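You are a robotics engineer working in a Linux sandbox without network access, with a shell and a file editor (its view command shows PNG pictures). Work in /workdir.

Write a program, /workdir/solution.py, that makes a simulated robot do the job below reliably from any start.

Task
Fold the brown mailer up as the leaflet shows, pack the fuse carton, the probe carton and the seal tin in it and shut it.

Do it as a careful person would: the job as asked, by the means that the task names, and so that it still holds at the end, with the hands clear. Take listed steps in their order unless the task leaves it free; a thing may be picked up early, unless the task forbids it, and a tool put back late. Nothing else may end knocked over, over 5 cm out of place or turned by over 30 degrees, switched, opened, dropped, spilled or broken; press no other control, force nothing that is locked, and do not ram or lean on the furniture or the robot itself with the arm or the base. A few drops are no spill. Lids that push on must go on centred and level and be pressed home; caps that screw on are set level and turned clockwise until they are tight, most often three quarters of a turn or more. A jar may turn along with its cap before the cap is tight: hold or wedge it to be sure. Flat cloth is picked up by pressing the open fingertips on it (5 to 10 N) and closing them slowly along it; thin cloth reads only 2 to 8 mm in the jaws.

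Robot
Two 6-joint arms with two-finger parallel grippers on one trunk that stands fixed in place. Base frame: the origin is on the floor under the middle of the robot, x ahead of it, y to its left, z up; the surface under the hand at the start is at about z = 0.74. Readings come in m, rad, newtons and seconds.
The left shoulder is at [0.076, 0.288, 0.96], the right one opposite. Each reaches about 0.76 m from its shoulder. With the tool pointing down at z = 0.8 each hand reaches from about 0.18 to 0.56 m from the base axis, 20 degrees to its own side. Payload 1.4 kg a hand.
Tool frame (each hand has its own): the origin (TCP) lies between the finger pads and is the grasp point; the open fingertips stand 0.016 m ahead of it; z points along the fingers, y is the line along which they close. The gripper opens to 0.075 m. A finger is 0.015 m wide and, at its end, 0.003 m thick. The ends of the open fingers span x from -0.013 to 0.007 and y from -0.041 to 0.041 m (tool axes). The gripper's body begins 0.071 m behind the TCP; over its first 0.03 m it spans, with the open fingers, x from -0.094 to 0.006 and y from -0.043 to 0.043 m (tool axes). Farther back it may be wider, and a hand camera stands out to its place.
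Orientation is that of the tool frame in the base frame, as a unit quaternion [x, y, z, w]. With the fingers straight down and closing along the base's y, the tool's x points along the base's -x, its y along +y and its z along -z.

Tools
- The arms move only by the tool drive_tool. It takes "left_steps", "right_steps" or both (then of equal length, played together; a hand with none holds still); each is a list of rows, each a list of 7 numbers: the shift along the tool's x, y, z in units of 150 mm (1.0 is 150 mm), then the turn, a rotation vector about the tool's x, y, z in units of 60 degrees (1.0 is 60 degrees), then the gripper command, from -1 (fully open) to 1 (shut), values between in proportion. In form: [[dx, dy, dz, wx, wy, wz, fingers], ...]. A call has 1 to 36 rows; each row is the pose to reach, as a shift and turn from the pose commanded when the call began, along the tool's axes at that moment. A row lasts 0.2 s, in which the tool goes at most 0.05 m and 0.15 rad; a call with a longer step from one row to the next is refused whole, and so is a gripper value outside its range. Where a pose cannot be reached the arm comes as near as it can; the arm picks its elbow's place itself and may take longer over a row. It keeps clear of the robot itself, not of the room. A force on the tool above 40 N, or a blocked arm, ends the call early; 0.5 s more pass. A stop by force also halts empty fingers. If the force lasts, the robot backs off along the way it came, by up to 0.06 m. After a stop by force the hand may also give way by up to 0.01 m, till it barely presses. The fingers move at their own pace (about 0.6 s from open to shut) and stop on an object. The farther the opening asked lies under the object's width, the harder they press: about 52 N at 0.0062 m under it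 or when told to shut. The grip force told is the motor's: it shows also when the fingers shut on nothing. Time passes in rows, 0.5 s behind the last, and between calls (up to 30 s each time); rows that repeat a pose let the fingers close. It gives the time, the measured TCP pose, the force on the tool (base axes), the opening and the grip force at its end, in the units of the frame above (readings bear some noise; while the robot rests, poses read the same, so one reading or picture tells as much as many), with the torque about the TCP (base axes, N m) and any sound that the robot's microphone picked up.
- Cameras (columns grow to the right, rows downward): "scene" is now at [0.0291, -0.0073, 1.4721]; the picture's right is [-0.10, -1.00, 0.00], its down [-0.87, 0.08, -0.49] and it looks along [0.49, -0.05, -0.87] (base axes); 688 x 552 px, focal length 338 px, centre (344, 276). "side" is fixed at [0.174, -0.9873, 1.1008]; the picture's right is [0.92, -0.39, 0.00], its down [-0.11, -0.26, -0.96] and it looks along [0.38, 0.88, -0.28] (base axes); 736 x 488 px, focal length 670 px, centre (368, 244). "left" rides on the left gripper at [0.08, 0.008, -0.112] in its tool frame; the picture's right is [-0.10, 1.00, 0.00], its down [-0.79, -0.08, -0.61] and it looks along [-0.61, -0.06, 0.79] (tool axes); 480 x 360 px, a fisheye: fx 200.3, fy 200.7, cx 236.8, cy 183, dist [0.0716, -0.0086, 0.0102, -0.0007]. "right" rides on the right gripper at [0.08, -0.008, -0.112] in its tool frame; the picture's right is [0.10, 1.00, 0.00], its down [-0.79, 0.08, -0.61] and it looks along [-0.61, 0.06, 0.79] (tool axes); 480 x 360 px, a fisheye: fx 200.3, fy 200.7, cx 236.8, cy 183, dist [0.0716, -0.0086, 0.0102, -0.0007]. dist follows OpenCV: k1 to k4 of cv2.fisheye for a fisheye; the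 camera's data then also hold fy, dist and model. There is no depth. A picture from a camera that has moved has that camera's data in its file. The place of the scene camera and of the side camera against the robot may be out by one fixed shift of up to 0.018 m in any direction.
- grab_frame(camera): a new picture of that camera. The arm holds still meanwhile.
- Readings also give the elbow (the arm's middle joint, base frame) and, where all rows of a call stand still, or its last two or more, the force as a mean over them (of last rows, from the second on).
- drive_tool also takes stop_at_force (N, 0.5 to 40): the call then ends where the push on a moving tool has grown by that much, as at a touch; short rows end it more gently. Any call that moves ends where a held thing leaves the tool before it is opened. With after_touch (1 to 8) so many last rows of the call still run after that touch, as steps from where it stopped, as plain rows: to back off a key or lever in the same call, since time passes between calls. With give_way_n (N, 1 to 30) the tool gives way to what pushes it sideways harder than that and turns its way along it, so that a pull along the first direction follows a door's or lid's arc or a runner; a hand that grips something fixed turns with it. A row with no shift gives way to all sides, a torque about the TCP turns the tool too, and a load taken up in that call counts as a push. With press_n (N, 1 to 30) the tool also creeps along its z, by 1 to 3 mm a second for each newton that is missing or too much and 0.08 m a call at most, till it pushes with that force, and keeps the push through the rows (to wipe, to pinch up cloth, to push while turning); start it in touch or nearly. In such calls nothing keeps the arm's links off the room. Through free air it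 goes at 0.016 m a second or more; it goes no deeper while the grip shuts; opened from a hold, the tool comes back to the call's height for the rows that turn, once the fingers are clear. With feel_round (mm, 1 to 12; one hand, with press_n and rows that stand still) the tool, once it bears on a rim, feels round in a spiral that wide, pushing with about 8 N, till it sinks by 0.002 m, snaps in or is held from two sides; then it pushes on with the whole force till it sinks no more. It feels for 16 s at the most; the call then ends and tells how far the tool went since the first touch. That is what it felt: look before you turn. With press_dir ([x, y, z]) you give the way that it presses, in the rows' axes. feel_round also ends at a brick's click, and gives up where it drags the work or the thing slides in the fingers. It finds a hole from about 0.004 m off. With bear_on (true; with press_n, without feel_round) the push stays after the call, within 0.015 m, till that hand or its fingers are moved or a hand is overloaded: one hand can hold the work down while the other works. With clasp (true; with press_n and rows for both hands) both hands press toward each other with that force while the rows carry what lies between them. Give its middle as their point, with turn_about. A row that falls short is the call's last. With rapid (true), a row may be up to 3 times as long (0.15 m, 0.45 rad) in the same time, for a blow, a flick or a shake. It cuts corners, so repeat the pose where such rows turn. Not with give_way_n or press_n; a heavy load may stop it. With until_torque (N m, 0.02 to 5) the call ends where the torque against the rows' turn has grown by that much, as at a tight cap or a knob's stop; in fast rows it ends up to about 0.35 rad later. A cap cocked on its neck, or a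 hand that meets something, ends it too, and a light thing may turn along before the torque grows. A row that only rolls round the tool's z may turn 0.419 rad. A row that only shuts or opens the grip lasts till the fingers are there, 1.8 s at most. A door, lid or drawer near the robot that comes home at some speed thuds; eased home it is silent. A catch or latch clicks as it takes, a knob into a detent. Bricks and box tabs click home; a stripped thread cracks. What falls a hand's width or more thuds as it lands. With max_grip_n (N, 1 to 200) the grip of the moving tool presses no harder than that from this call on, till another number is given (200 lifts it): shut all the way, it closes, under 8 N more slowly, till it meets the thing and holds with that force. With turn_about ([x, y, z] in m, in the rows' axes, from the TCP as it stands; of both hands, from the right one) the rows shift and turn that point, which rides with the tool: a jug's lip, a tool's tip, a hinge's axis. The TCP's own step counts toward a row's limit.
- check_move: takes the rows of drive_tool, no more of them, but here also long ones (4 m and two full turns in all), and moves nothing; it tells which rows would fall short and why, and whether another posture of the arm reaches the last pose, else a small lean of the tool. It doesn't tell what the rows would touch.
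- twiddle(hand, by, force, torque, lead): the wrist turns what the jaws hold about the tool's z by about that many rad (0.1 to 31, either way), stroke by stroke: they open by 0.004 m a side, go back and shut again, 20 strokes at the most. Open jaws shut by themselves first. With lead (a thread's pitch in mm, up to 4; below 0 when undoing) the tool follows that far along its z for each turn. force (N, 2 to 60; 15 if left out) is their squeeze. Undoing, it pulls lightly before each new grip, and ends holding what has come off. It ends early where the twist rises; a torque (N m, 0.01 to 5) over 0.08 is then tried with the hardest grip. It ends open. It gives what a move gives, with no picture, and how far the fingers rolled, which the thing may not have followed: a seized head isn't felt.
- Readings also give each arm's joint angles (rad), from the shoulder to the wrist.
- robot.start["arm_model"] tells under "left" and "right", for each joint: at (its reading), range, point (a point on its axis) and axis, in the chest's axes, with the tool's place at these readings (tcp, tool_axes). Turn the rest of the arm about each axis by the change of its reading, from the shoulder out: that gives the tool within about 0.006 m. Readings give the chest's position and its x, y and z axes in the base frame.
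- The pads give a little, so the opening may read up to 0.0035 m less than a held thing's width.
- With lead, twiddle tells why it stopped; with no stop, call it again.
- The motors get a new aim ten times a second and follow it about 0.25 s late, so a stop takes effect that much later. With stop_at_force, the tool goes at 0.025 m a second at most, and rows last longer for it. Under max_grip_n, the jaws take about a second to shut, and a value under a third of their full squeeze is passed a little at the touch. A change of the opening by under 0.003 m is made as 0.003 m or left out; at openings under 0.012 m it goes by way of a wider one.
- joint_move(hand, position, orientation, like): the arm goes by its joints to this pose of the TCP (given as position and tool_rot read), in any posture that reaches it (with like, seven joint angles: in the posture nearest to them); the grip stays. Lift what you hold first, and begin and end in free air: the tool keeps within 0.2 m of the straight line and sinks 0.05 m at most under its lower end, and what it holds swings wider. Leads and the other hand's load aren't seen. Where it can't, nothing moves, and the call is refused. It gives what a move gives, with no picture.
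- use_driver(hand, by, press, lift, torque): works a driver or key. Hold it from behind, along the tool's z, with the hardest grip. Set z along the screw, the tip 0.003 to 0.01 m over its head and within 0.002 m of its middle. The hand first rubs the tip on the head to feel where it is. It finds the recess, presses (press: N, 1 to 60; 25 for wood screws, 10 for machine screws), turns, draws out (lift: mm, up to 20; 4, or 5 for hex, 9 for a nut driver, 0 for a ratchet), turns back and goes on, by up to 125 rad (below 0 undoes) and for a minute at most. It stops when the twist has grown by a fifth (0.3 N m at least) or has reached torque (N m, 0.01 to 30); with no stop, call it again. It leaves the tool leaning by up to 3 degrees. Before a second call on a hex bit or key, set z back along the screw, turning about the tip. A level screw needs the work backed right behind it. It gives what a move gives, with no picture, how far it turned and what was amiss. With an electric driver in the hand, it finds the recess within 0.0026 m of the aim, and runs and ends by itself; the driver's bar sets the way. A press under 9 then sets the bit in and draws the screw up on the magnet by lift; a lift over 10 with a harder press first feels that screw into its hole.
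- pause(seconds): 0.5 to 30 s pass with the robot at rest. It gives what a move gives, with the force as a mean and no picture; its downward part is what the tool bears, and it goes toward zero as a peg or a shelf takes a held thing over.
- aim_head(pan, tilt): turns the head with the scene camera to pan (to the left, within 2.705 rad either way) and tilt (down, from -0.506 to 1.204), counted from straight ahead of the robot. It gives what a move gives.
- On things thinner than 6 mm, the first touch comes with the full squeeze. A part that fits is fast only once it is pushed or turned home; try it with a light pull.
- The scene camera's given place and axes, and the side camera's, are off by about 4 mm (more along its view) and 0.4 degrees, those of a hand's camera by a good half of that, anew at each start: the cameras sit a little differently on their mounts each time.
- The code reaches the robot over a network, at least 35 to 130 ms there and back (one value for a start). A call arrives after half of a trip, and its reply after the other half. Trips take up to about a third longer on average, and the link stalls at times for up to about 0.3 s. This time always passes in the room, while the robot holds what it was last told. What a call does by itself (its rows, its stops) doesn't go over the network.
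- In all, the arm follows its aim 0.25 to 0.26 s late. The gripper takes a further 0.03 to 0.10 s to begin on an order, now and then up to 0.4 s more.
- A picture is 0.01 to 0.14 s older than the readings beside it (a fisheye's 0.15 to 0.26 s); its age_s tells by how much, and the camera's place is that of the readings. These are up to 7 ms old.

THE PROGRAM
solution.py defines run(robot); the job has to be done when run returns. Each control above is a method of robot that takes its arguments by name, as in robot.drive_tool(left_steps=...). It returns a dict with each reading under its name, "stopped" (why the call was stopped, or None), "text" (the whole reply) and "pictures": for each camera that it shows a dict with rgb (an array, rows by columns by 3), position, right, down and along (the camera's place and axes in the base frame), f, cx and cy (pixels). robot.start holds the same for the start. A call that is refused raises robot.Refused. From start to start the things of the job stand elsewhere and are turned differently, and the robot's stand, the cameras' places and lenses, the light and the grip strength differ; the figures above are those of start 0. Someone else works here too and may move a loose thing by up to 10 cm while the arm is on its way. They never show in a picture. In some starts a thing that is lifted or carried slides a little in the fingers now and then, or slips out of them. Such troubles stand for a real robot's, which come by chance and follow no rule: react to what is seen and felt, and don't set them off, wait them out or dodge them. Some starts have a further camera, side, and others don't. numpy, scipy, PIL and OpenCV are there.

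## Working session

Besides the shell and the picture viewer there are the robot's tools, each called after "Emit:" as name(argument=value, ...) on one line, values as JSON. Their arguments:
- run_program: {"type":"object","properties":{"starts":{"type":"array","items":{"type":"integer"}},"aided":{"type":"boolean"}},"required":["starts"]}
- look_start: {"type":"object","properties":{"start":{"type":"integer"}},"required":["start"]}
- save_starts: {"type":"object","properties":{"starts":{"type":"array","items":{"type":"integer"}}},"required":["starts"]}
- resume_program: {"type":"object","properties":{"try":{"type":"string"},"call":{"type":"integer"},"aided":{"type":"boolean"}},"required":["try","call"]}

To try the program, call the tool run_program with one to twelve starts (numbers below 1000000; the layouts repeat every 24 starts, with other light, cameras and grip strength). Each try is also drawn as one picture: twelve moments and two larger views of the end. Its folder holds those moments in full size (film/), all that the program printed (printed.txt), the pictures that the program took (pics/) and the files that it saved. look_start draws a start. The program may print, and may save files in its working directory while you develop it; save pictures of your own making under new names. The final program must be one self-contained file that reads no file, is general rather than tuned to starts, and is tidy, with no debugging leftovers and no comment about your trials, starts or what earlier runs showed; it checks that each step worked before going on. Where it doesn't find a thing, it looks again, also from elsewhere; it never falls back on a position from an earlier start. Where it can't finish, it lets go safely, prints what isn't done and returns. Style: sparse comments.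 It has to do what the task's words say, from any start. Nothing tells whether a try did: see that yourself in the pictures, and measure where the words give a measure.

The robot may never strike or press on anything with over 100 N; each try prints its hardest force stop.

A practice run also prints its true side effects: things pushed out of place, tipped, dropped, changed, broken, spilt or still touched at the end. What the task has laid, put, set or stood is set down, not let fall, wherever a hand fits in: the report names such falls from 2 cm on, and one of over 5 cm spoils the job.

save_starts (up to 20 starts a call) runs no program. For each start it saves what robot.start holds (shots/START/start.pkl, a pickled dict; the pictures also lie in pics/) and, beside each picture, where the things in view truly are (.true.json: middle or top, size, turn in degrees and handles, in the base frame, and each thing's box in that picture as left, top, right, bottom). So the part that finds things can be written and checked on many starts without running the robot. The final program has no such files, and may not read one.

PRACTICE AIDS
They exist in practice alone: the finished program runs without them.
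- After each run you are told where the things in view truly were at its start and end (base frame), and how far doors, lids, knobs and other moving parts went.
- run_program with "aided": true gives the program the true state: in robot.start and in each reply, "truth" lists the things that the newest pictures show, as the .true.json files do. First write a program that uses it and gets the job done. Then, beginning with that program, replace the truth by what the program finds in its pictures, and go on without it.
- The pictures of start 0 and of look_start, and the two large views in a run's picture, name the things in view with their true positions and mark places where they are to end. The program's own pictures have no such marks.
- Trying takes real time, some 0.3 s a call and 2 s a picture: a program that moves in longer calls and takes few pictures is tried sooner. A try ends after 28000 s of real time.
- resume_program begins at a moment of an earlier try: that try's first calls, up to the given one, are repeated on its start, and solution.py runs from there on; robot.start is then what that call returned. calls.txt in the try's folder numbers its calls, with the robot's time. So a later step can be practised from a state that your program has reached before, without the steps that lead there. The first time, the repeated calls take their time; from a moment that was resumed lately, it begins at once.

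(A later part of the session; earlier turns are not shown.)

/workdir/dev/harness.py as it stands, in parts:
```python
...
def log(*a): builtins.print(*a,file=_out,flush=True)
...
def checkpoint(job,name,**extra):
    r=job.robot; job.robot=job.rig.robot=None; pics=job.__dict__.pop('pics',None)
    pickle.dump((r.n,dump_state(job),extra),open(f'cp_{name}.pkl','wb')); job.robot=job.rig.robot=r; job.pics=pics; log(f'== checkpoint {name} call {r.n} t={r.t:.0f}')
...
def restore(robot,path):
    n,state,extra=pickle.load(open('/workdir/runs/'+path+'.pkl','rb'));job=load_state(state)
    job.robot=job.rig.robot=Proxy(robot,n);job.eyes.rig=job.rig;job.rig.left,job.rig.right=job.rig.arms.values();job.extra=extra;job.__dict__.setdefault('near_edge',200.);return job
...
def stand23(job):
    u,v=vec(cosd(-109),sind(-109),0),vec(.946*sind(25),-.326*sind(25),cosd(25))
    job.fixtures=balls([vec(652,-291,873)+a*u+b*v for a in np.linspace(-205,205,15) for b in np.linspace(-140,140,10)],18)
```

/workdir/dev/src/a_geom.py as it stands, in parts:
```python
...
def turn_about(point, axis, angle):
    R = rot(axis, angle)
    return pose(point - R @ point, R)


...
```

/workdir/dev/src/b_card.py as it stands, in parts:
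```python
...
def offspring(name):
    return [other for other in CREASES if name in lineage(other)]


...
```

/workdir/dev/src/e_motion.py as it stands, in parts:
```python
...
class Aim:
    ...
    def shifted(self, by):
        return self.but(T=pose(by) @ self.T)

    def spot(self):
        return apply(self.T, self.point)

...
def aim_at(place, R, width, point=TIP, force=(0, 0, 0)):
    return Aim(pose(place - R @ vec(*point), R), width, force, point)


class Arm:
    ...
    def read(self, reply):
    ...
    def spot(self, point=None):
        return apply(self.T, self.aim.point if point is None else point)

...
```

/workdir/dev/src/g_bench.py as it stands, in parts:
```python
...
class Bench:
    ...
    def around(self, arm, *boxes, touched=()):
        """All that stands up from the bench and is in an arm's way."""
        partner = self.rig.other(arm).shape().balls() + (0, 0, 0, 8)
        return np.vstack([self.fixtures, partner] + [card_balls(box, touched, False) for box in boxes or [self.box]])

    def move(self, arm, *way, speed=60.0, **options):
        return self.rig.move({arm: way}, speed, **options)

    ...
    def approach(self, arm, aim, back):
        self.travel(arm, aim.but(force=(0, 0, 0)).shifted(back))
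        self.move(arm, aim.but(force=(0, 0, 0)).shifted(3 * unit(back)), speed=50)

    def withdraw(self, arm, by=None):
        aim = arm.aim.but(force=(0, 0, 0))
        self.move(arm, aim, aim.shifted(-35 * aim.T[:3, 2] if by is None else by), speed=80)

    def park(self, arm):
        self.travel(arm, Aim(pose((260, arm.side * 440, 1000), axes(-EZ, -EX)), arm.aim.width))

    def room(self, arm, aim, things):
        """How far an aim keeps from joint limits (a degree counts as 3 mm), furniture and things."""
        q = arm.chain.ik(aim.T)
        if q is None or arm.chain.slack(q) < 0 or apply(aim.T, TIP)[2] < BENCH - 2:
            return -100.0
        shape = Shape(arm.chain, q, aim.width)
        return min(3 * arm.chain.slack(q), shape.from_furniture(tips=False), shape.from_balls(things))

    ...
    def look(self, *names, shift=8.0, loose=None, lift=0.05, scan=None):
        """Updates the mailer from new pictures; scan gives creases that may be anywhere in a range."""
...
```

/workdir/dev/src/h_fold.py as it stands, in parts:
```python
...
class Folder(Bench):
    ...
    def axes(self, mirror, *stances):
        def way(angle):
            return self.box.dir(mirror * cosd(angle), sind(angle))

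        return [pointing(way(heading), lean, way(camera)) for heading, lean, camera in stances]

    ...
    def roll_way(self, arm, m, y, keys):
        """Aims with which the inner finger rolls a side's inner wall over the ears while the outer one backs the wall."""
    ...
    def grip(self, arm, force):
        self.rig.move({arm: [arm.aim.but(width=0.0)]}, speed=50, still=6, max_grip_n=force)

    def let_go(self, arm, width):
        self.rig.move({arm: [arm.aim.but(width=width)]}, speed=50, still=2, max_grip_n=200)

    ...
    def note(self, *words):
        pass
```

```bash
cd /workdir; cat > solution.py <<'E'
exec(open('/workdir/dev/harness.py').read())
def run(robot):
    job=restore(robot,'034_start23/cp_ears'); rig=job.rig; L,R=rig.left,rig.right; stand23(job)
    way=job.roll_way(R,1,-8,job.axes(1,(156,56,-90),(122,44,-91),(95,33,-89),(68,36,-90)))
    job.approach(R,way[0],job.box.dir(25,0,10))
    for a,b in((0,7),(7,10),(10,12),(12,13)):
        job.move(R,*way[a:b],speed=40,still=3); job.note('roll',R)
    job.grip(R,25); job.note('squeezed',R); checkpoint(job,'squeezed')
    def tilted(aim,a):
        c=aim.spot();return aim.but(T=turn_about(c,job.box.dir(0,-1),a)@aim.T)
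    here=Aim(R.T,0.,point=(-2.5,0,16))
    job.move(R,tilted(here,-10).but(force=-2*EZ),speed=30,still=2); job.note('upright',R); checkpoint(job,'upright')
    job.let_go(R,R.width+4); job.note('eased',R); job.grip(R,12); job.note('regripped',R)
    here=Aim(R.T,0.,point=(-2.5,0,16))
    job.move(R,here.but(force=-10*EZ),tilted(here,14).but(force=-10*EZ),speed=30,still=2); job.note('tilted',R)
    job.move(R,tilted(here,14).shifted(-4*EZ).but(force=-20*EZ),speed=30,still=2); job.note('dragged',R)
    job.move(R,Aim(R.T,0.)); job.let_go(R,44); job.note('let go',R); checkpoint(job,'letgo')
E
cd dev; DOG=200 timeout 220 python3 mock.py 23 | grep -v "\]     [lr] at" | cut -c1-150 | tail -30
```

```text
[236] roll r at [ 54.4 -20.1  59.9] off [  8.3 -12.1 -17.6] push [ 0.4 -0.4  1.5] felt [0. 0. 0.] w 70.4
[237] roll box [431, 51, 741] 2.0 0 
[238] roll r at [ 63.5 -17.   27.8] off [  5.5  -9.  -11.3] push [-0.2  0.2 -0.1] felt [0. 0. 0.] w 47.0
[239] roll box [431, 51, 741] 2.0 0 
[240] roll r at [ 80.3 -11.1  24.3] off [ 1.4 -3.1 -4.6] push [-0.2  0.4 -0.7] felt [0. 0. 0.] w 28.3
[241] roll box [431, 51, 741] 2.0 0 
[242] roll r at [90.8 -8.3 29.1] off [-0.  -0.3 -1.4] push [-0.1  0.5 -0.8] felt [0. 0. 0.] w 19.2
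[243] roll box [431, 51, 741] 2.0 0 
[244] squeezed r at [90.8 -8.3 29.1] off [-0.  -0.3 -1.4] push [-0.1  0.5 -0.8] felt [0. 0. 0.] w 0.0
[245] squeezed box [431, 51, 741] 2.0 0 
== checkpoint squeezed call 245 t=15
[246] upright r at [102.5  -8.6  29.6] off [ 3.8 -7.5 -6.5] push [ 0.1 -0.3  0.4] felt [0. 0. 0.] w 0.0
[247] upright box [431, 51, 741] 2.0 0 
== checkpoint upright call 247 t=17
[248] eased r at [102.5  -8.6  29.6] off [ 3.8 -7.5 -6.5] push [ 0.1 -0.3  0.4] felt [0. 0. 0.] w 4.0
[249] eased box [431, 51, 741] 2.0 0 
[250] regripped r at [102.5  -8.6  29.6] off [ 3.8 -7.5 -6.5] push [ 0.1 -0.3  0.4] felt [0. 0. 0.] w 0.0
[251] regripped box [431, 51, 741] 2.0 0 
[252] tilted r at [110.5 -39.5  -6.1] off [  8.  -30.8 -35.7] push [ 0.   0.3 -0.6] felt [0. 0. 0.] w 0.0
[253] tilted box [431, 51, 741] 2.0 0 
[254] dragged r at [120.2 -72.4 -40.4] off [ 17.7 -63.8 -66. ] push [ 0.1 -0.3  0.1] felt [0. 0. 0.] w 0.0
[255] dragged box [431, 51, 741] 2.0 0 
[257] let go r at [122.5 -78.1 -44.1] off [ 2.4 -6.2 -3.8] push [-0.   0.4  0.8] felt [0. 0. 0.] w 44.0
[258] let go box [431, 51, 741] 2.0 0 
== checkpoint letgo call 258 t=28
 cpu 0.6682336330413818
```

Emit:
resume_program(try="034_start23", call=233, aided=true)

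```text
start 23: the program ran to its end; ended at 592 s after 25 calls; force stops 0; side effects: spares box left front ear is still touched; picture: runs/035_start23/film.png
truly, at the start (base frame, m): brown mailer middle [0.431, 0.051, 0.741], turned 2.0 degrees; fuse carton middle [0.232, 0.382, 0.748], turned 14.0 degrees; brown mailer inside top [0.431, 0.055, 0.743], turned 2.0 degrees; probe carton middle [0.26, 0.316, 0.75], turned -177.0 degrees; seal tin middle [0.248, -0.416, 0.748], turned -86.0 degrees; brown mailer left front ear middle [0.311, -0.047, 0.741], turned to -0.0 degrees (shut 90.0, open 0.0); brown mailer left lid wing middle [0.313, 0.237, 0.741], turned to 0.0 degrees (shut 90.0, open 0.0); brown mailer left back ear middle [0.305, 0.141, 0.741], turned to 0.0 degrees (shut 90.0, open 0.0); brown mailer left wall top middle [0.261, 0.046, 0.741], turned to 0.0 degrees (shut 90.0, open 0.0); brown mailer left inner wall middle [0.224, 0.045, 0.741], turned to 0.0 degrees (shut 90.0, open 0.0); brown mailer left outer wall middle [0.298, 0.047, 0.741], turned to 0.0 degrees (shut 90.0, open 0.0); brown mailer lid middle [0.425, 0.24, 0.741], turned to -0.0 degrees (shut 90.0, open 0.0); brown mailer front wall middle [0.433, -0.045, 0.741], turned to 0.0 degrees (shut 90.0, open 0.0); brown mailer back wall middle [0.428, 0.146, 0.741], turned to -0.0 degrees (shut 90.0, open 0.0); brown mailer tuck flap middle [0.423, 0.33, 0.741], turned to -0.0 degrees (shut 90.0, open 0.0); brown mailer right lid wing middle [0.538, 0.244, 0.741], turned to 0.0 degrees (shut 90.0, open 0.0)
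truly, at the end (base frame, m): brown mailer middle [0.445, 0.001, 0.741], turned -90.0 degrees; fuse carton middle [0.232, 0.382, 0.748], turned 14.0 degrees; brown mailer inside top [0.449, 0.001, 0.743], turned -90.0 degrees; probe carton middle [0.26, 0.316, 0.75], turned -177.0 degrees; seal tin middle [0.248, -0.416, 0.748], turned -86.0 degrees; brown mailer right inner wall middle [0.446, -0.09, 0.778], turned to 104.0 degrees (shut 90.0, open 0.0); brown mailer right outer wall middle [0.446, -0.097, 0.776], turned to 90.2 degrees (shut 90.0, open 0.0); brown mailer right wall top middle [0.446, -0.093, 0.81], turned to 75.2 degrees (shut 90.0, open 0.0); brown mailer right front ear middle [0.413, -0.094, 0.774], turned to 90.0 degrees (shut 90.0, open 0.0); brown mailer left back ear middle [0.483, 0.1, 0.777], turned to 82.7 degrees (shut 90.0, open 0.0); brown mailer left front ear middle [0.411, 0.09, 0.774], turned to 102.0 degrees (shut 90.0, open 0.0); brown mailer left outer wall middle [0.445, 0.134, 0.742], turned to 0.5 degrees (shut 90.0, open 0.0); brown mailer left lid wing middle [0.522, 0.114, 0.869], turned to 0.0 degrees (shut 90.0, open 0.0); brown mailer left wall top middle [0.445, 0.171, 0.742], turned to -0.0 degrees (shut 90.0, open 0.0); brown mailer front wall middle [0.385, 0.001, 0.775], turned to 91.2 degrees (shut 90.0, open 0.0); brown mailer back wall middle [0.511, 0.002, 0.775], turned to 83.5 degrees (shut 90.0, open 0.0)
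truly, parts that move: brown mailer left front ear turns from 90 (shut) to 0 (open) degrees: -0 at the start, -0 to 102.6 on the way, 102 at the end; brown mailer left lid wing turns from 90 (shut) to 0 (open) degrees: 0 at the start, 0 to 0 on the way, 0 at the end; brown mailer left back ear turns from 90 (shut) to 0 (open) degrees: 0 at the start, 0 to 84.9 on the way, 82.7 at the end; brown mailer left wall top turns from 90 (shut) to 0 (open) degrees: 0 at the start, 0 to 0 on the way, -0 at the end; brown mailer left inner wall turns from 90 (shut) to 0 (open) degrees: 0 at the start, 0 to 0 on the way, -0 at the end; brown mailer left outer wall turns from 90 (shut) to 0 (open) degrees: 0 at the start, 0 to 1.7 on the way, 0.5 at the end; brown mailer lid turns from 90 (shut) to 0 (open) degrees: -0 at the start, -0.8 to 0.9 on the way, -0.8 at the end; brown mailer front wall turns from 90 (shut) to 0 (open) degrees: 0 at the start, 0 to 91.2 on the way, 91.2 at the end
```

```bash
cd /workdir; cat runs/035_start23/out.txt | grep -v "\]     [lr] at"
```

```text
[236] roll r at [ 50.7 -11.1  71.6] off [ 4.7 -3.1 -5.9] push [-0.4 -0.  -2.1] felt [-1.4  2.1 -2.2] w 70.8
[237] roll box [444, -3, 741] -90.0 0 top+=51 inner+=42 back_ear-=82 outer+=90 front_ear-=98 front_ear+=91 back_ear+=90
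[238] roll r at [56.5 -8.2 42.5] off [-1.5 -0.2  3.3] push [-0.   0.6 -3.5] felt [-1.1  2.5 -3.5] w 47.2
[239] roll box [444, -3, 741] -90.0 0 inner+=44 top+=87 outer+=87 front_ear+=91 back_ear-=82 front_ear-=98 back_ear+=89 front=90
[240] roll r at [75.8 -5.6 34.5] off [-3.2  2.4  5.5] push [ 0.1  0.7 -2.3] felt [-1.5  2.5 -3. ] w 28.4
[241] roll box [444, -3, 741] -90.0 0 inner+=62 top+=97 outer+=90 front_ear+=91 back_ear-=83 front_ear-=98 back_ear+=90 front=90
[242] roll r at [78.6 -1.4 40.7] off [-12.2   6.6  10.2] push [ 1.6 -0.4  2. ] felt [-3.4  3.2 -4.7] w 21.8
[243] roll box [447, -1, 744] -89.0 1 inner+=84 top+=82 outer+=90 front_ear+=94 back_ear-=84 back_ear+=92 front_ear-=101 outer-=2 front=91
[244] squeezed r at [79.8 -1.1 41.6] off [-11.    6.9  11.1] push [ 1.3 -0.2  1.4] felt [-3.6  2.8 -5.4] w 19.4
[245] squeezed box [447, -1, 744] -89.0 2 inner+=96 top+=74 outer+=90 front_ear+=93 back_ear-=85 back_ear+=92 front_ear-=101 outer-=2 front=91
== checkpoint squeezed call 245 t=578
[246] upright r at [90.8  3.1 42.1] off [ 2.6 -2.8 -6.1] push [ 0.2 -1.   0.7] felt [ 1.3 -2.1  0.2] w 8.8
[247] upright box [445, 1, 742] -90.0 0 inner+=112 top+=68 outer+=90 front_ear+=90 back_ear-=84 front_ear-=102 back_ear+=90 outer-=1 back=86
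== checkpoint upright call 247 t=579
[248] eased r at [89.8  3.3 42.1] off [ 1.6 -2.6 -6.1] push [ 0.5 -1.4  1.3] felt [ 0.  -0.2 -0.6] w 12.4
[249] eased box [445, 1, 742] -90.0 0 inner+=104 top+=70 outer+=90 front_ear+=90 back_ear-=84 front_ear-=102 back_ear+=90 outer-=1 front=91
[250] regripped r at [89.9  3.2 42.1] off [ 1.7 -2.7 -6.1] push [ 0.5 -1.4  1.3] felt [-0.2  0.1 -0.2] w 12.4
[251] regripped box [445, 1, 742] -90.0 0 inner+=104 top+=70 outer+=90 front_ear+=90 back_ear-=84 front_ear-=102 back_ear+=90 outer-=1 front=91
[252] tilted r at [90.4  3.  42.1] off [ 0.5 -0.2  0.1] push [-0.1 -0.5 -7.7] felt [ -3.5   1.3 -12. ] w 16.0
[253] tilted box [445, 1, 741] -90.0 0 inner+=106 outer+=90 top+=74 front_ear+=90 back_ear-=83 back_ear+=90 front_ear-=102 front=91
[254] dragged r at [90.4  3.2 39.6] off [ 0.5 -0.   1.5] push [ -0.2   0.  -19. ] felt [ -2.5   0.9 -23.7] w 17.2
[255] dragged box [445, 1, 741] -90.0 0 inner+=105 outer+=90 top+=75 front_ear+=90 back_ear-=83 back_ear+=90 front_ear-=102 front=91
[257] let go r at [91.2  3.4 38.6] off [ 0.8 -0.3 -1.2] push [-0.2 -0.   0.8] felt [-0.1 -0.2  0.2] w 43.8
[258] let go box [445, 1, 741] -90.0 0 inner+=104 outer+=90 top+=75 front_ear+=90 back_ear-=83 back_ear+=90 front_ear-=102 front=91
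== checkpoint letgo call 258 t=592
```

```bash
cd /workdir
cat > solution.py <<'E'
exec(open('/workdir/dev/harness.py').read())
def run(robot):
    job=restore(robot,'035_start23/cp_letgo'); rig=job.rig; L,R=rig.left,rig.right; stand23(job)
    job.box=job.box.but({'outer+':90,'top+':75,'inner+':105,'front_ear+':90,'back_ear+':90,'front_ear-':100})
    job.withdraw(R,-60*R.aim.T[:3,2]); job.withdraw(L); job.park(L)
    job.look('scene',scan={'back':(70,95)})
    aim=aim_at(job.box.at(91,0,72),job.axes(1,(180,62,0))[0],12.,(6,0,2))
    log('room',job.room(R,aim,job.around(R,touched=offspring('outer+'))))
    job.approach(R,aim,30*EZ)
    for f in (6,12,18,24):
        job.move(R,aim.but(force=-f*EZ),speed=30,still=2); job.note('pressed',R)
    job.withdraw(R,50*EZ); job.note('end',R); checkpoint(job,'side1')
E
cd dev; DOG=200 timeout 220 python3 mock.py 23 | grep -v "\]     [lr] at" | cut -c1-150 | tail -30
```

```text
[262] fit  m=0.99 n=121 [441.4  -1.2 740. ] -90.0 | true [431, 51, 741] 2.0 back=90~0(-0)
room 8.876298245576525
[265] pressed r at [102.3 -16.9  42. ] off [ 11.3 -16.9 -30. ] push [ 0.4 -0.2  0.1] felt [0. 0. 0.] w 12.0
[266] pressed box [431, 51, 741] 2.0 0 
[267] pressed r at [114.5 -33.3  17.7] off [ 23.5 -33.3 -54.3] push [ 0.5 -0.2  0.3] felt [0. 0. 0.] w 12.0
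[268] pressed box [431, 51, 741] 2.0 0 
[269] pressed r at [127.6 -51.6  -4.5] off [ 36.6 -51.6 -76.5] push [ 0.5 -0.2  0.4] felt [0. 0. 0.] w 12.0
[270] pressed box [431, 51, 741] 2.0 0 
[271] pressed r at [141.4 -71.5 -24.3] off [ 50.4 -71.5 -96.3] push [ 0.6 -0.1  0.6] felt [0. 0. 0.] w 12.0
[272] pressed box [431, 51, 741] 2.0 0 
[273] end r at [ 90.    1.7 127.3] off [-1.   1.7  5.3] push [-0.3  0.3 -0.7] felt [0. 0. 0.] w 12.0
[274] end box [431, 51, 741] 2.0 0 
== checkpoint side1 call 274 t=26
 cpu 1.2676987648010254
```

Emit:
resume_program(try="035_start23", call=258, aided=true)

```text
start 23: the program ran to its end; ended at 619 s after 16 calls; force stops 0; side effects: none; picture: runs/036_start23/film.png
truly, at the start (base frame, m): brown mailer middle [0.431, 0.051, 0.741], turned 2.0 degrees; fuse carton middle [0.232, 0.382, 0.748], turned 14.0 degrees; brown mailer inside top [0.431, 0.055, 0.743], turned 2.0 degrees; probe carton middle [0.26, 0.316, 0.75], turned -177.0 degrees; seal tin middle [0.248, -0.416, 0.748], turned -86.0 degrees; brown mailer left front ear middle [0.311, -0.047, 0.741], turned to -0.0 degrees (shut 90.0, open 0.0); brown mailer left lid wing middle [0.313, 0.237, 0.741], turned to 0.0 degrees (shut 90.0, open 0.0); brown mailer left back ear middle [0.305, 0.141, 0.741], turned to 0.0 degrees (shut 90.0, open 0.0); brown mailer left wall top middle [0.261, 0.046, 0.741], turned to 0.0 degrees (shut 90.0, open 0.0); brown mailer left inner wall middle [0.224, 0.045, 0.741], turned to 0.0 degrees (shut 90.0, open 0.0); brown mailer left outer wall middle [0.298, 0.047, 0.741], turned to 0.0 degrees (shut 90.0, open 0.0); brown mailer lid middle [0.425, 0.24, 0.741], turned to -0.0 degrees (shut 90.0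, open 0.0); brown mailer front wall middle [0.433, -0.045, 0.741], turned to 0.0 degrees (shut 90.0, open 0.0); brown mailer back wall middle [0.428, 0.146, 0.741], turned to -0.0 degrees (shut 90.0, open 0.0); brown mailer tuck flap middle [0.423, 0.33, 0.741], turned to -0.0 degrees (shut 90.0, open 0.0); brown mailer right lid wing middle [0.538, 0.244, 0.741], turned to 0.0 degrees (shut 90.0, open 0.0)
truly, at the end (base frame, m): brown mailer middle [0.445, 0.002, 0.741], turned -89.0 degrees; fuse carton middle [0.232, 0.382, 0.748], turned 14.0 degrees; brown mailer inside top [0.449, 0.002, 0.743], turned -89.0 degrees; probe carton middle [0.26, 0.316, 0.75], turned -177.0 degrees; seal tin middle [0.248, -0.416, 0.748], turned -86.0 degrees; brown mailer right wall top middle [0.446, -0.093, 0.809], turned to 93.7 degrees (shut 90.0, open 0.0); brown mailer right lid wing middle [0.513, -0.11, 0.87], turned to 0.0 degrees (shut 90.0, open 0.0); brown mailer right inner wall middle [0.445, -0.09, 0.776], turned to 85.7 degrees (shut 90.0, open 0.0); brown mailer right outer wall middle [0.446, -0.097, 0.776], turned to 89.6 degrees (shut 90.0, open 0.0); brown mailer right back ear middle [0.481, -0.093, 0.775], turned to 89.5 degrees (shut 90.0, open 0.0); brown mailer right front ear middle [0.41, -0.094, 0.775], turned to 89.5 degrees (shut 90.0, open 0.0); brown mailer lid middle [0.512, 0.002, 0.869], turned to -0.8 degrees (shut 90.0, open 0.0); brown mailer tuck flap middle [0.508, 0.002, 0.959], turned to 16.1 degrees (shut 90.0, open 0.0); brown mailer back wall middle [0.507, 0.002, 0.776], turned to 87.8 degrees (shut 90.0, open 0.0); brown mailer front wall middle [0.382, 0.001, 0.775], turned to 87.8 degrees (shut 90.0, open 0.0); brown mailer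 left front ear middle [0.408, 0.093, 0.775], turned to 96.7 degrees (shut 90.0, open 0.0)
truly, parts that move: brown mailer left front ear turns from 90 (shut) to 0 (open) degrees: -0 at the start, -0 to 102.6 on the way, 96.7 at the end; brown mailer left lid wing turns from 90 (shut) to 0 (open) degrees: 0 at the start, 0 to 0 on the way, 0 at the end; brown mailer left back ear turns from 90 (shut) to 0 (open) degrees: 0 at the start, 0 to 84.9 on the way, 82.5 at the end; brown mailer left wall top turns from 90 (shut) to 0 (open) degrees: 0 at the start, 0 to 0 on the way, -0 at the end; brown mailer left inner wall turns from 90 (shut) to 0 (open) degrees: 0 at the start, 0 to 0 on the way, -0 at the end; brown mailer left outer wall turns from 90 (shut) to 0 (open) degrees: 0 at the start, 0 to 1.7 on the way, 0.5 at the end; brown mailer lid turns from 90 (shut) to 0 (open) degrees: -0 at the start, -0.8 to -0 on the way, -0.8 at the end; brown mailer front wall turns from 90 (shut) to 0 (open) degrees: 0 at the start, 0 to 91.2 on the way, 87.8 at the end
```

```bash
cd /workdir; cat runs/036_start23/out.txt | grep -v "\]     [lr] at"
```

```text
[262] fit  m=1.00 n=135 [440.7   4.4 740. ] -88.4 | true [445, 2, 741] -89.0 back=83~0(84)
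room 7.133934641141696
[265] pressed r at [91.7  0.2 72.3] off [0.7 0.2 0.3] push [-0.4  0.1 -6.4] felt [-0.5  1.8 -7.2] w 10.8
[266] pressed box [445, 2, 741] -89.0 0 top+=79 inner+=100 outer+=90 front_ear+=90 back_ear+=90 front=84 back=84 lid=-1 tuck=16 front_ear-=97
   ![267] heard: click, click
[267] pressed r at [91.4  0.6 72.3] off [0.4 0.6 0.3] push [ -0.4  -0.2 -13.2] felt [  0.6   0.6 -13.5] w 10.8
[268] pressed box [445, 2, 741] -89.0 0 top+=83 inner+=96 outer+=90 front_ear+=90 back_ear+=90 front=88 back=88 lid=-1 tuck=16 front_ear-=97
[269] pressed r at [91.   0.3 71.6] off [-0.   0.3 -0.4] push [ -0.3  -0.2 -19.2] felt [  0.7  -0.1 -19.2] w 10.8
[270] pressed box [445, 2, 741] -89.0 0 top+=95 inner+=86 outer+=90 front_ear+=90 back_ear+=90 front=88 back=88 lid=-1 tuck=16 front_ear-=97
[271] pressed r at [91.4 -1.6 71.2] off [ 0.4 -1.6 -0.8] push [ -0.7  -0.3 -26.3] felt [  0.1   0.3 -25.2] w 10.8
[272] pressed box [445, 2, 741] -89.0 0 top+=95 inner+=86 outer+=90 front_ear+=90 back_ear+=90 front=88 back=88 lid=-1 tuck=16 front_ear-=97
[273] end r at [ 91.3   1.3 123.6] off [0.4 1.3 1.6] push [-0.7  0.2 -1.2] felt [-0.3  0.9  0.6] w 10.8
[274] end box [445, 2, 741] -89.0 0 top+=94 inner+=86 outer+=90 back_ear+=90 front_ear+=90 lid=-1 tuck=16 back=88 front=88 front_ear-=97
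== checkpoint side1 call 274 t=619
```

```bash
cd /workdir
ls runs/027_start23 | head -30; for r in 019 022 023 026 027; do echo "--- $r"; cat runs/${r}_start23/solution.py 2>/dev/null | head -60; done
```

```text
calls.txt
cp_half.pkl
cp_lifted.pkl
cp_pryside.pkl
cp_side1.pkl
film
film.png
fit_215_right.png
fit_215_scene.png
fit_226_right.png
fit_226_scene.png
out.txt
pics
printed.txt
solution.py
--- 019
exec(open('/workdir/dev/harness.py').read())
def run(robot):
    job=restore(robot,'016_start23/cp_cal'); rig=job.rig; L,R=rig.left,rig.right
    job.hold(R,0,195,job.axes(1,(110,55,200)),14)
    job.pry(L,'tuck',(0,TUCK_END),dict(tuck=38),10,job.axes(1,(-90,5,180),(-90,-10,180)))
    job.withdraw(L,job.box.dir(0,40,10)); job.withdraw(R); job.hold(R,0,20,job.axes(1,(80,50,180)),14)
    job.look('scene','left',loose=dict(tuck=10)); checkpoint(job,'pried')
    B=job.box; inward=B.dir(0,-1); Rm,=job.axes(1,(-90,50,180)); e=apply(inv(B.T),B.on('tuck',0,TUCK_END))
    f=lambda y,z: job.finger(B.at(0,y,z),Rm,inward,40)
    job.approach(L,f(e[1]+8,6),B.dir(0,10,25)); job.move(L,f(e[1]+6,5),f(e[1]-14,5),speed=25); job.note('under',L)
    up=lambda a: job.finger(B.but(dict(back=a,lid=min(a,12)/2)).on('tuck',0,TUCK_END-20),Rm,inward,40)
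    job.move(L,*[up(a) for a in (3,8,15,25)],speed=70); job.note('25',L)
    job.move(L,*[up(a) for a in (35,45,55,65,75,85)],speed=70); job.note('85',L)
    job.move(L,*[up(a) for a in (75,65,55,45,35,27)],speed=90)
    job.box=B.but(dict(back=40)); job.withdraw(L,B.dir(0,40,20)); job.look('scene','left',loose=dict(back=8,lid=5,tuck=5)); checkpoint(job,'half')
    job.withdraw(R); job.hold(R,0,-52,job.axes(1,(73,65,173)),12,job.box.but(dict(back=140)))
    job.crease(L,'back','lid',(0,200),job.axes(1,(-87,73,-170),(-90,45,180),(-49,26,-173)),30,firm=1,bent=dict(lid=job.box.angles['lid']+5))
    job.withdraw(R); job.park(L); job.park(R); job.look('scene',loose=dict(back=8,lid=5,tuck=5)); checkpoint(job,'back')
--- 022
exec(open('/workdir/dev/harness.py').read())
def run(robot):
    job=restore(robot,'016_start23/cp_cal'); rig=job.rig; L,R=rig.left,rig.right
    job.slide(swing(job.box.T,flat_pose(385,-45,0)),[R]); job.park(R); job.look(shift=15)
    job.hold(L,25,-15,job.axes(1,(-80,50,180)),16)
    job.pry(R,'front',(25,-129.3),dict(front=54),10,job.axes(1,(90,5,180),(90,-10,180)))
    job.withdraw(R,job.box.dir(0,-40,10)); job.withdraw(L); job.park(L); job.look('scene','right',scan=dict(front=(0,40))); assert job.box.angles['front']>10
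    job.hold(R,0,195,job.axes(1,(110,55,200)),14)
    job.pry(L,'tuck',(0,TUCK_END),dict(tuck=46),10,job.axes(1,(-90,5,180),(-90,-10,180)))
    job.withdraw(L,job.box.dir(0,40,10)); job.withdraw(R); job.hold(R,0,20,job.axes(1,(80,50,180)),14)
    job.look('scene','left',scan=dict(tuck=(0,30))); checkpoint(job,'pried'); assert job.box.angles['tuck']>7
    angles=np.linspace(0,85,12)
    way=job.get_under(L,'back','tuck',(0,TUCK_END-18),angles,job.axes(1,(-90,50,180),(-90,50,180)),dict(lid=7))
    job.fold_along(L,way,angles,'back','tuck',0,0)
    job.look('scene','left',scan=dict(back=(0,60)),loose=dict(lid=4,tuck=4)); assert job.box.angles['back']>20
    job.withdraw(R); job.hold(R,0,-48,job.axes(1,(73,65,173)),16,job.box.but(dict(back=140,front=0)))
    job.crease(L,'back','lid',(0,200),job.axes(1,(-87,73,-170),(-90,45,180),(-49,26,-173)),30,firm=1,bent=dict(lid=job.box.angles['lid']+5))
    job.withdraw(R,job.box.dir(0,-25,25)); job.park(R); job.look('scene','left',scan=dict(back=(40,100)),loose=dict(front=5,lid=4,tuck=4)); checkpoint(job,'back')
    job.lead_by_tuck(L,flat_pose(425,0,-90)); job.park(L); job.look(shift=20,loose=dict(back=4,lid=3,front=3)); checkpoint(job,'turned')
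    job.hold(L,-50,20,job.axes(1,(8,39,172)),16,job.box.but(dict(front=140)))
    job.look(loose=dict(front=3))
    angles=np.linspace(job.box.angles['front'],140,12)
    way=job.get_under(R,'front','front',(32,-116),angles,job.axes(1,(114,45,0),(137,34,0),(153,36,0)))
    job.fold_along(R,way,angles,'front','front',30,2)
    job.look('scene','right',scan=dict(front=(0,100)))
    checkpoint(job,'front'); assert job.box.angles['front']>60
    for arm,m,tag in ((R,1,'+'),(L,-1,'-')):
        other=rig.other(arm)
        if m<0: job.withdraw(arm); job.park(arm); job.hold(other,62,10,job.axes(m,(10,35,172)),12)
        for name,y,keys in (('front_ear',-82,((170,60,-56),(158,57,-76),(169,40,-90))),('back_ear',82,((167,59,-87),(131,38,-102),(108,29,-113)))):
            job.crease(arm,name+tag,name+tag,(m*140,y),job.axes(m,*keys),3,firm=1)
            job.look('scene',arm.name,scan={name+tag:(0,100)},loose=dict(front=4,back=4))
    job.withdraw(R); job.park(L); job.park(R); job.look(loose=dict(front=4,back=4)); checkpoint(job,'ears')
--- 023
exec(open('/workdir/dev/harness.py').read())
def run(robot):
    job=restore(robot,'016_start23/cp_cal'); rig=job.rig; L,R=rig.left,rig.right
    job.slide(swing(job.box.T,flat_pose(385,-60,0)),[R]); job.park(R); job.look(shift=15)
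    job.hold(L,25,-15,job.axes(1,(-80,50,180)),16)
    job.pry(R,'front',(25,-129.3),dict(front=54),10,job.axes(1,(90,5,180),(90,-10,180)))
    job.withdraw(R,job.box.dir(0,-40,10)); job.withdraw(L); job.park(L); job.look('scene','right',scan=dict(front=(0,40))); checkpoint(job,'pryfront')
    job.hold(R,0,195,job.axes(1,(110,55,200)),14)
    job.pry(L,'tuck',(0,TUCK_END),dict(tuck=46),10,job.axes(1,(-90,5,180),(-90,-10,180)))
    job.withdraw(L,job.box.dir(0,40,10)); job.withdraw(R); job.hold(R,0,20,job.axes(1,(80,50,180)),14)
    job.look('scene','left',scan=dict(tuck=(0,30))); checkpoint(job,'pried')
    angles=np.linspace(0,85,12)
    way=job.get_under(L,'back','tuck',(0,TUCK_END-18),angles,job.axes(1,(-90,50,180),(-90,50,180)),dict(lid=7))
    job.fold_along(L,way,angles,'back','tuck',0,0)
    job.look('scene','left',scan=dict(back=(0,60)),loose=dict(lid=4,tuck=4)); assert job.box.angles['back']>20
    job.withdraw(R); job.hold(R,0,-48,job.axes(1,(73,65,173)),16,job.box.but(dict(back=140,front=0)))
    job.crease(L,'back','lid',(0,200),job.axes(1,(-87,73,-170),(-90,45,180),(-49,26,-173)),30,firm=1,bent=dict(lid=job.box.angles['lid']+5))
    job.withdraw(R,job.box.dir(0,-25,25)); job.park(R); job.look('scene','left',scan=dict(back=(40,100)),loose=dict(front=5,lid=4,tuck=4)); checkpoint(job,'back')
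    job.lead_by_tuck(L,flat_pose(425,0,-90)); job.park(L); job.look(shift=20,loose=dict(back=4,lid=3,front=3)); checkpoint(job,'turned')
    job.hold(L,-50,20,job.axes(1,(8,39,172)),16,job.box.but(dict(front=140)))
    job.look(loose=dict(front=3))
    angles=np.linspace(job.box.angles['front'],140,12)
    way=job.get_under(R,'front','front',(32,-116),angles,job.axes(1,(114,45,0),(137,34,0),(153,36,0)))
    job.fold_along(R,way,angles,'front','front',30,2)
    job.look('scene','right',scan=dict(front=(0,100)))
    checkpoint(job,'front'); assert job.box.angles['front']>60
    for arm,m,tag in ((R,1,'+'),(L,-1,'-')):
        other=rig.other(arm)
        if m<0: job.withdraw(arm); job.park(arm); job.hold(other,62,10,job.axes(m,(10,35,172)),12)
        for name,y,keys in (('front_ear',-82,((170,60,-56),(158,57,-76),(169,40,-90))),('back_ear',82,((167,59,-87),(131,38,-102),(108,29,-113)))):
            job.crease(arm,name+tag,name+tag,(m*140,y),job.axes(m,*keys),3,firm=1)
            job.look('scene',arm.name,scan={name+tag:(0,100)},loose=dict(front=4,back=4))
    job.withdraw(R); job.park(L); job.park(R); job.look(loose=dict(front=4,back=4)); checkpoint(job,'ears')
--- 026
exec(open('/workdir/dev/harness.py').read())
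def run(robot):
    job=restore(robot,'023_start23/cp_turned'); rig=job.rig; L,R=rig.left,rig.right; stand23(job)
    job.hold(L,21,25,job.axes(1,(10,47,180)),14,job.box.but(dict(front=138)))
    angles=np.linspace(job.box.angles['front'],138,12)
    way=job.get_under(R,'front','front',(59,-116),angles,job.axes(1,(100,45,0),(134,50,-7),(164,57,-14)))
    job.fold_along(R,way,angles,'front',60)
    job.look('scene','right',scan=dict(front=(40,100)),loose=dict(back=4))
    checkpoint(job,'front'); assert job.box.angles['front']>60
    for arm,m,tag in ((R,1,'+'),(L,-1,'-')):
        other=rig.other(arm)
        if m<0: job.withdraw(arm); job.park(arm)
        else: job.withdraw(other)
        job.hold(other,-m*15,0,job.axes(m,(2,40,181)),12)
        for name,y,keys in (('front',-84,((170,60,-56),(158,57,-76),(169,40,-90))),('back',84,((167,59,-87),(131,38,-102),(108,29,-113)))):
            ear=name+'_ear'+tag
            job.crease(arm,ear,ear,(m*140,y),job.axes(m,*keys),5,bent={name:job.box.angles[name]+2},drag=0.7)
            job.look('scene',arm.name,scan={ear:(40,100)},loose=dict(front=3,back=3))
    job.withdraw(R); job.park(L); job.park(R); job.look(loose=dict(front=4,back=4)); checkpoint(job,'ears')
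    m,arm,tag=1,R,'+'
    job.hold(L,-20,0,job.axes(1,(2,40,181)),15,job.box,job.box.but({'outer+':100,'inner+':80}))
    job.pry(R,'inner+',(EDGE_X,0),{'inner+':50},9,job.axes(1,(104,21,-90),(79,20,-90)))
    job.withdraw(R,job.box.dir(40,0,10)); job.look('scene','right',scan={'inner+':(0,40)},loose={'outer+':3}); checkpoint(job,'pryside')
    angles=np.linspace(job.box.angles['outer+'],90,10)
    way=job.get_under(R,'outer+','inner+',(222,0),angles,job.axes(1,(173,54,-90),(164,50,-93),(150,38,-89)),{'inner+':35,'top+':7})
    job.fold_along(R,way,angles,'outer+',3)
    job.look('scene','right',scan={'outer+':(10,70),'inner+':(0,60)}); checkpoint(job,'lifted')
    way=job.roll_way(R,1,-5,job.axes(1,(156,48,-89),(129,31,-90),(137,23,-90),(92,27,-90)))
    job.approach(R,way[0],job.box.dir(25,0,10))
    for a,b in((0,5),(5,7),(7,9),(9,11),(11,13)):
        job.move(R,*way[a:b],speed=40); job.note('roll',R)
        assert np.linalg.norm(R.spot()-R.aim.spot())<25
    job.grip(R,40); job.note('squeezed',R); job.let_go(R,40); job.note('let go',R)
    job.box=job.box.but({'outer+':90,'top+':90,'inner+':90})
    job.withdraw(R,job.box.dir(0,-15,70)); job.park(R); job.note('end'); checkpoint(job,'side1')
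--- 027
exec(open('/workdir/dev/harness.py').read())
def run(robot):
    job=restore(robot,'026_start23/cp_ears'); rig=job.rig; L,R=rig.left,rig.right; stand23(job)
    job.box=job.box.but({'front':70,'front_ear+':95,'front_ear-':98,'back_ear+':83,'back_ear-':83})
    m,arm,tag=1,R,'+'
    job.hold(L,-20,0,job.axes(1,(2,40,181)),15,job.box,job.box.but({'outer+':100,'inner+':80}))
    job.right_wall(R,1,'back',job.axes(1,(90,40,-90)))
    job.right_wall(R,1,'front',job.axes(1,(90,20,-90))); job.note('after',R)
    job.pry(R,'inner+',(EDGE_X,0),{'inner+':50},9,job.axes(1,(104,21,-90),(79,20,-90)))
    job.withdraw(R,job.box.dir(40,0,10)); job.look('scene','right',scan={'inner+':(0,40)},loose={'outer+':3,'front':3,'back':3}); checkpoint(job,'pryside')
    angles=np.linspace(job.box.angles['outer+'],88,10)
    way=job.get_under(R,'outer+','inner+',(222,0),angles,job.axes(1,(173,54,-90),(164,50,-93),(150,38,-89)),{'inner+':28,'top+':8})
    job.fold_along(R,way,angles,'outer+',3)
    job.look('scene','right',loose={'outer+':5,'inner+':5}); checkpoint(job,'lifted')
    way=job.roll_way(R,1,-5,job.axes(1,(156,48,-89),(129,31,-90),(137,23,-90),(92,27,-90)))
    job.approach(R,way[0],job.box.dir(25,0,10))
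    for a,b in((0,7),(7,9),(9,10),(10,11),(11,12),(12,13)):
        job.move(R,*way[a:b],speed=40,still=4); job.note('roll',R)
        if b==9: checkpoint(job,"half")
        assert np.linalg.norm(R.spot()-R.aim.spot())<35
    job.grip(R,60); job.note('squeezed',R); job.let_go(R,40); job.note('let go',R)
    job.box=job.box.but({'outer+':90,'top+':90,'inner+':90})
    job.withdraw(R,job.box.dir(0,-15,70)); job.park(R); job.note('end'); checkpoint(job,'side1')
```

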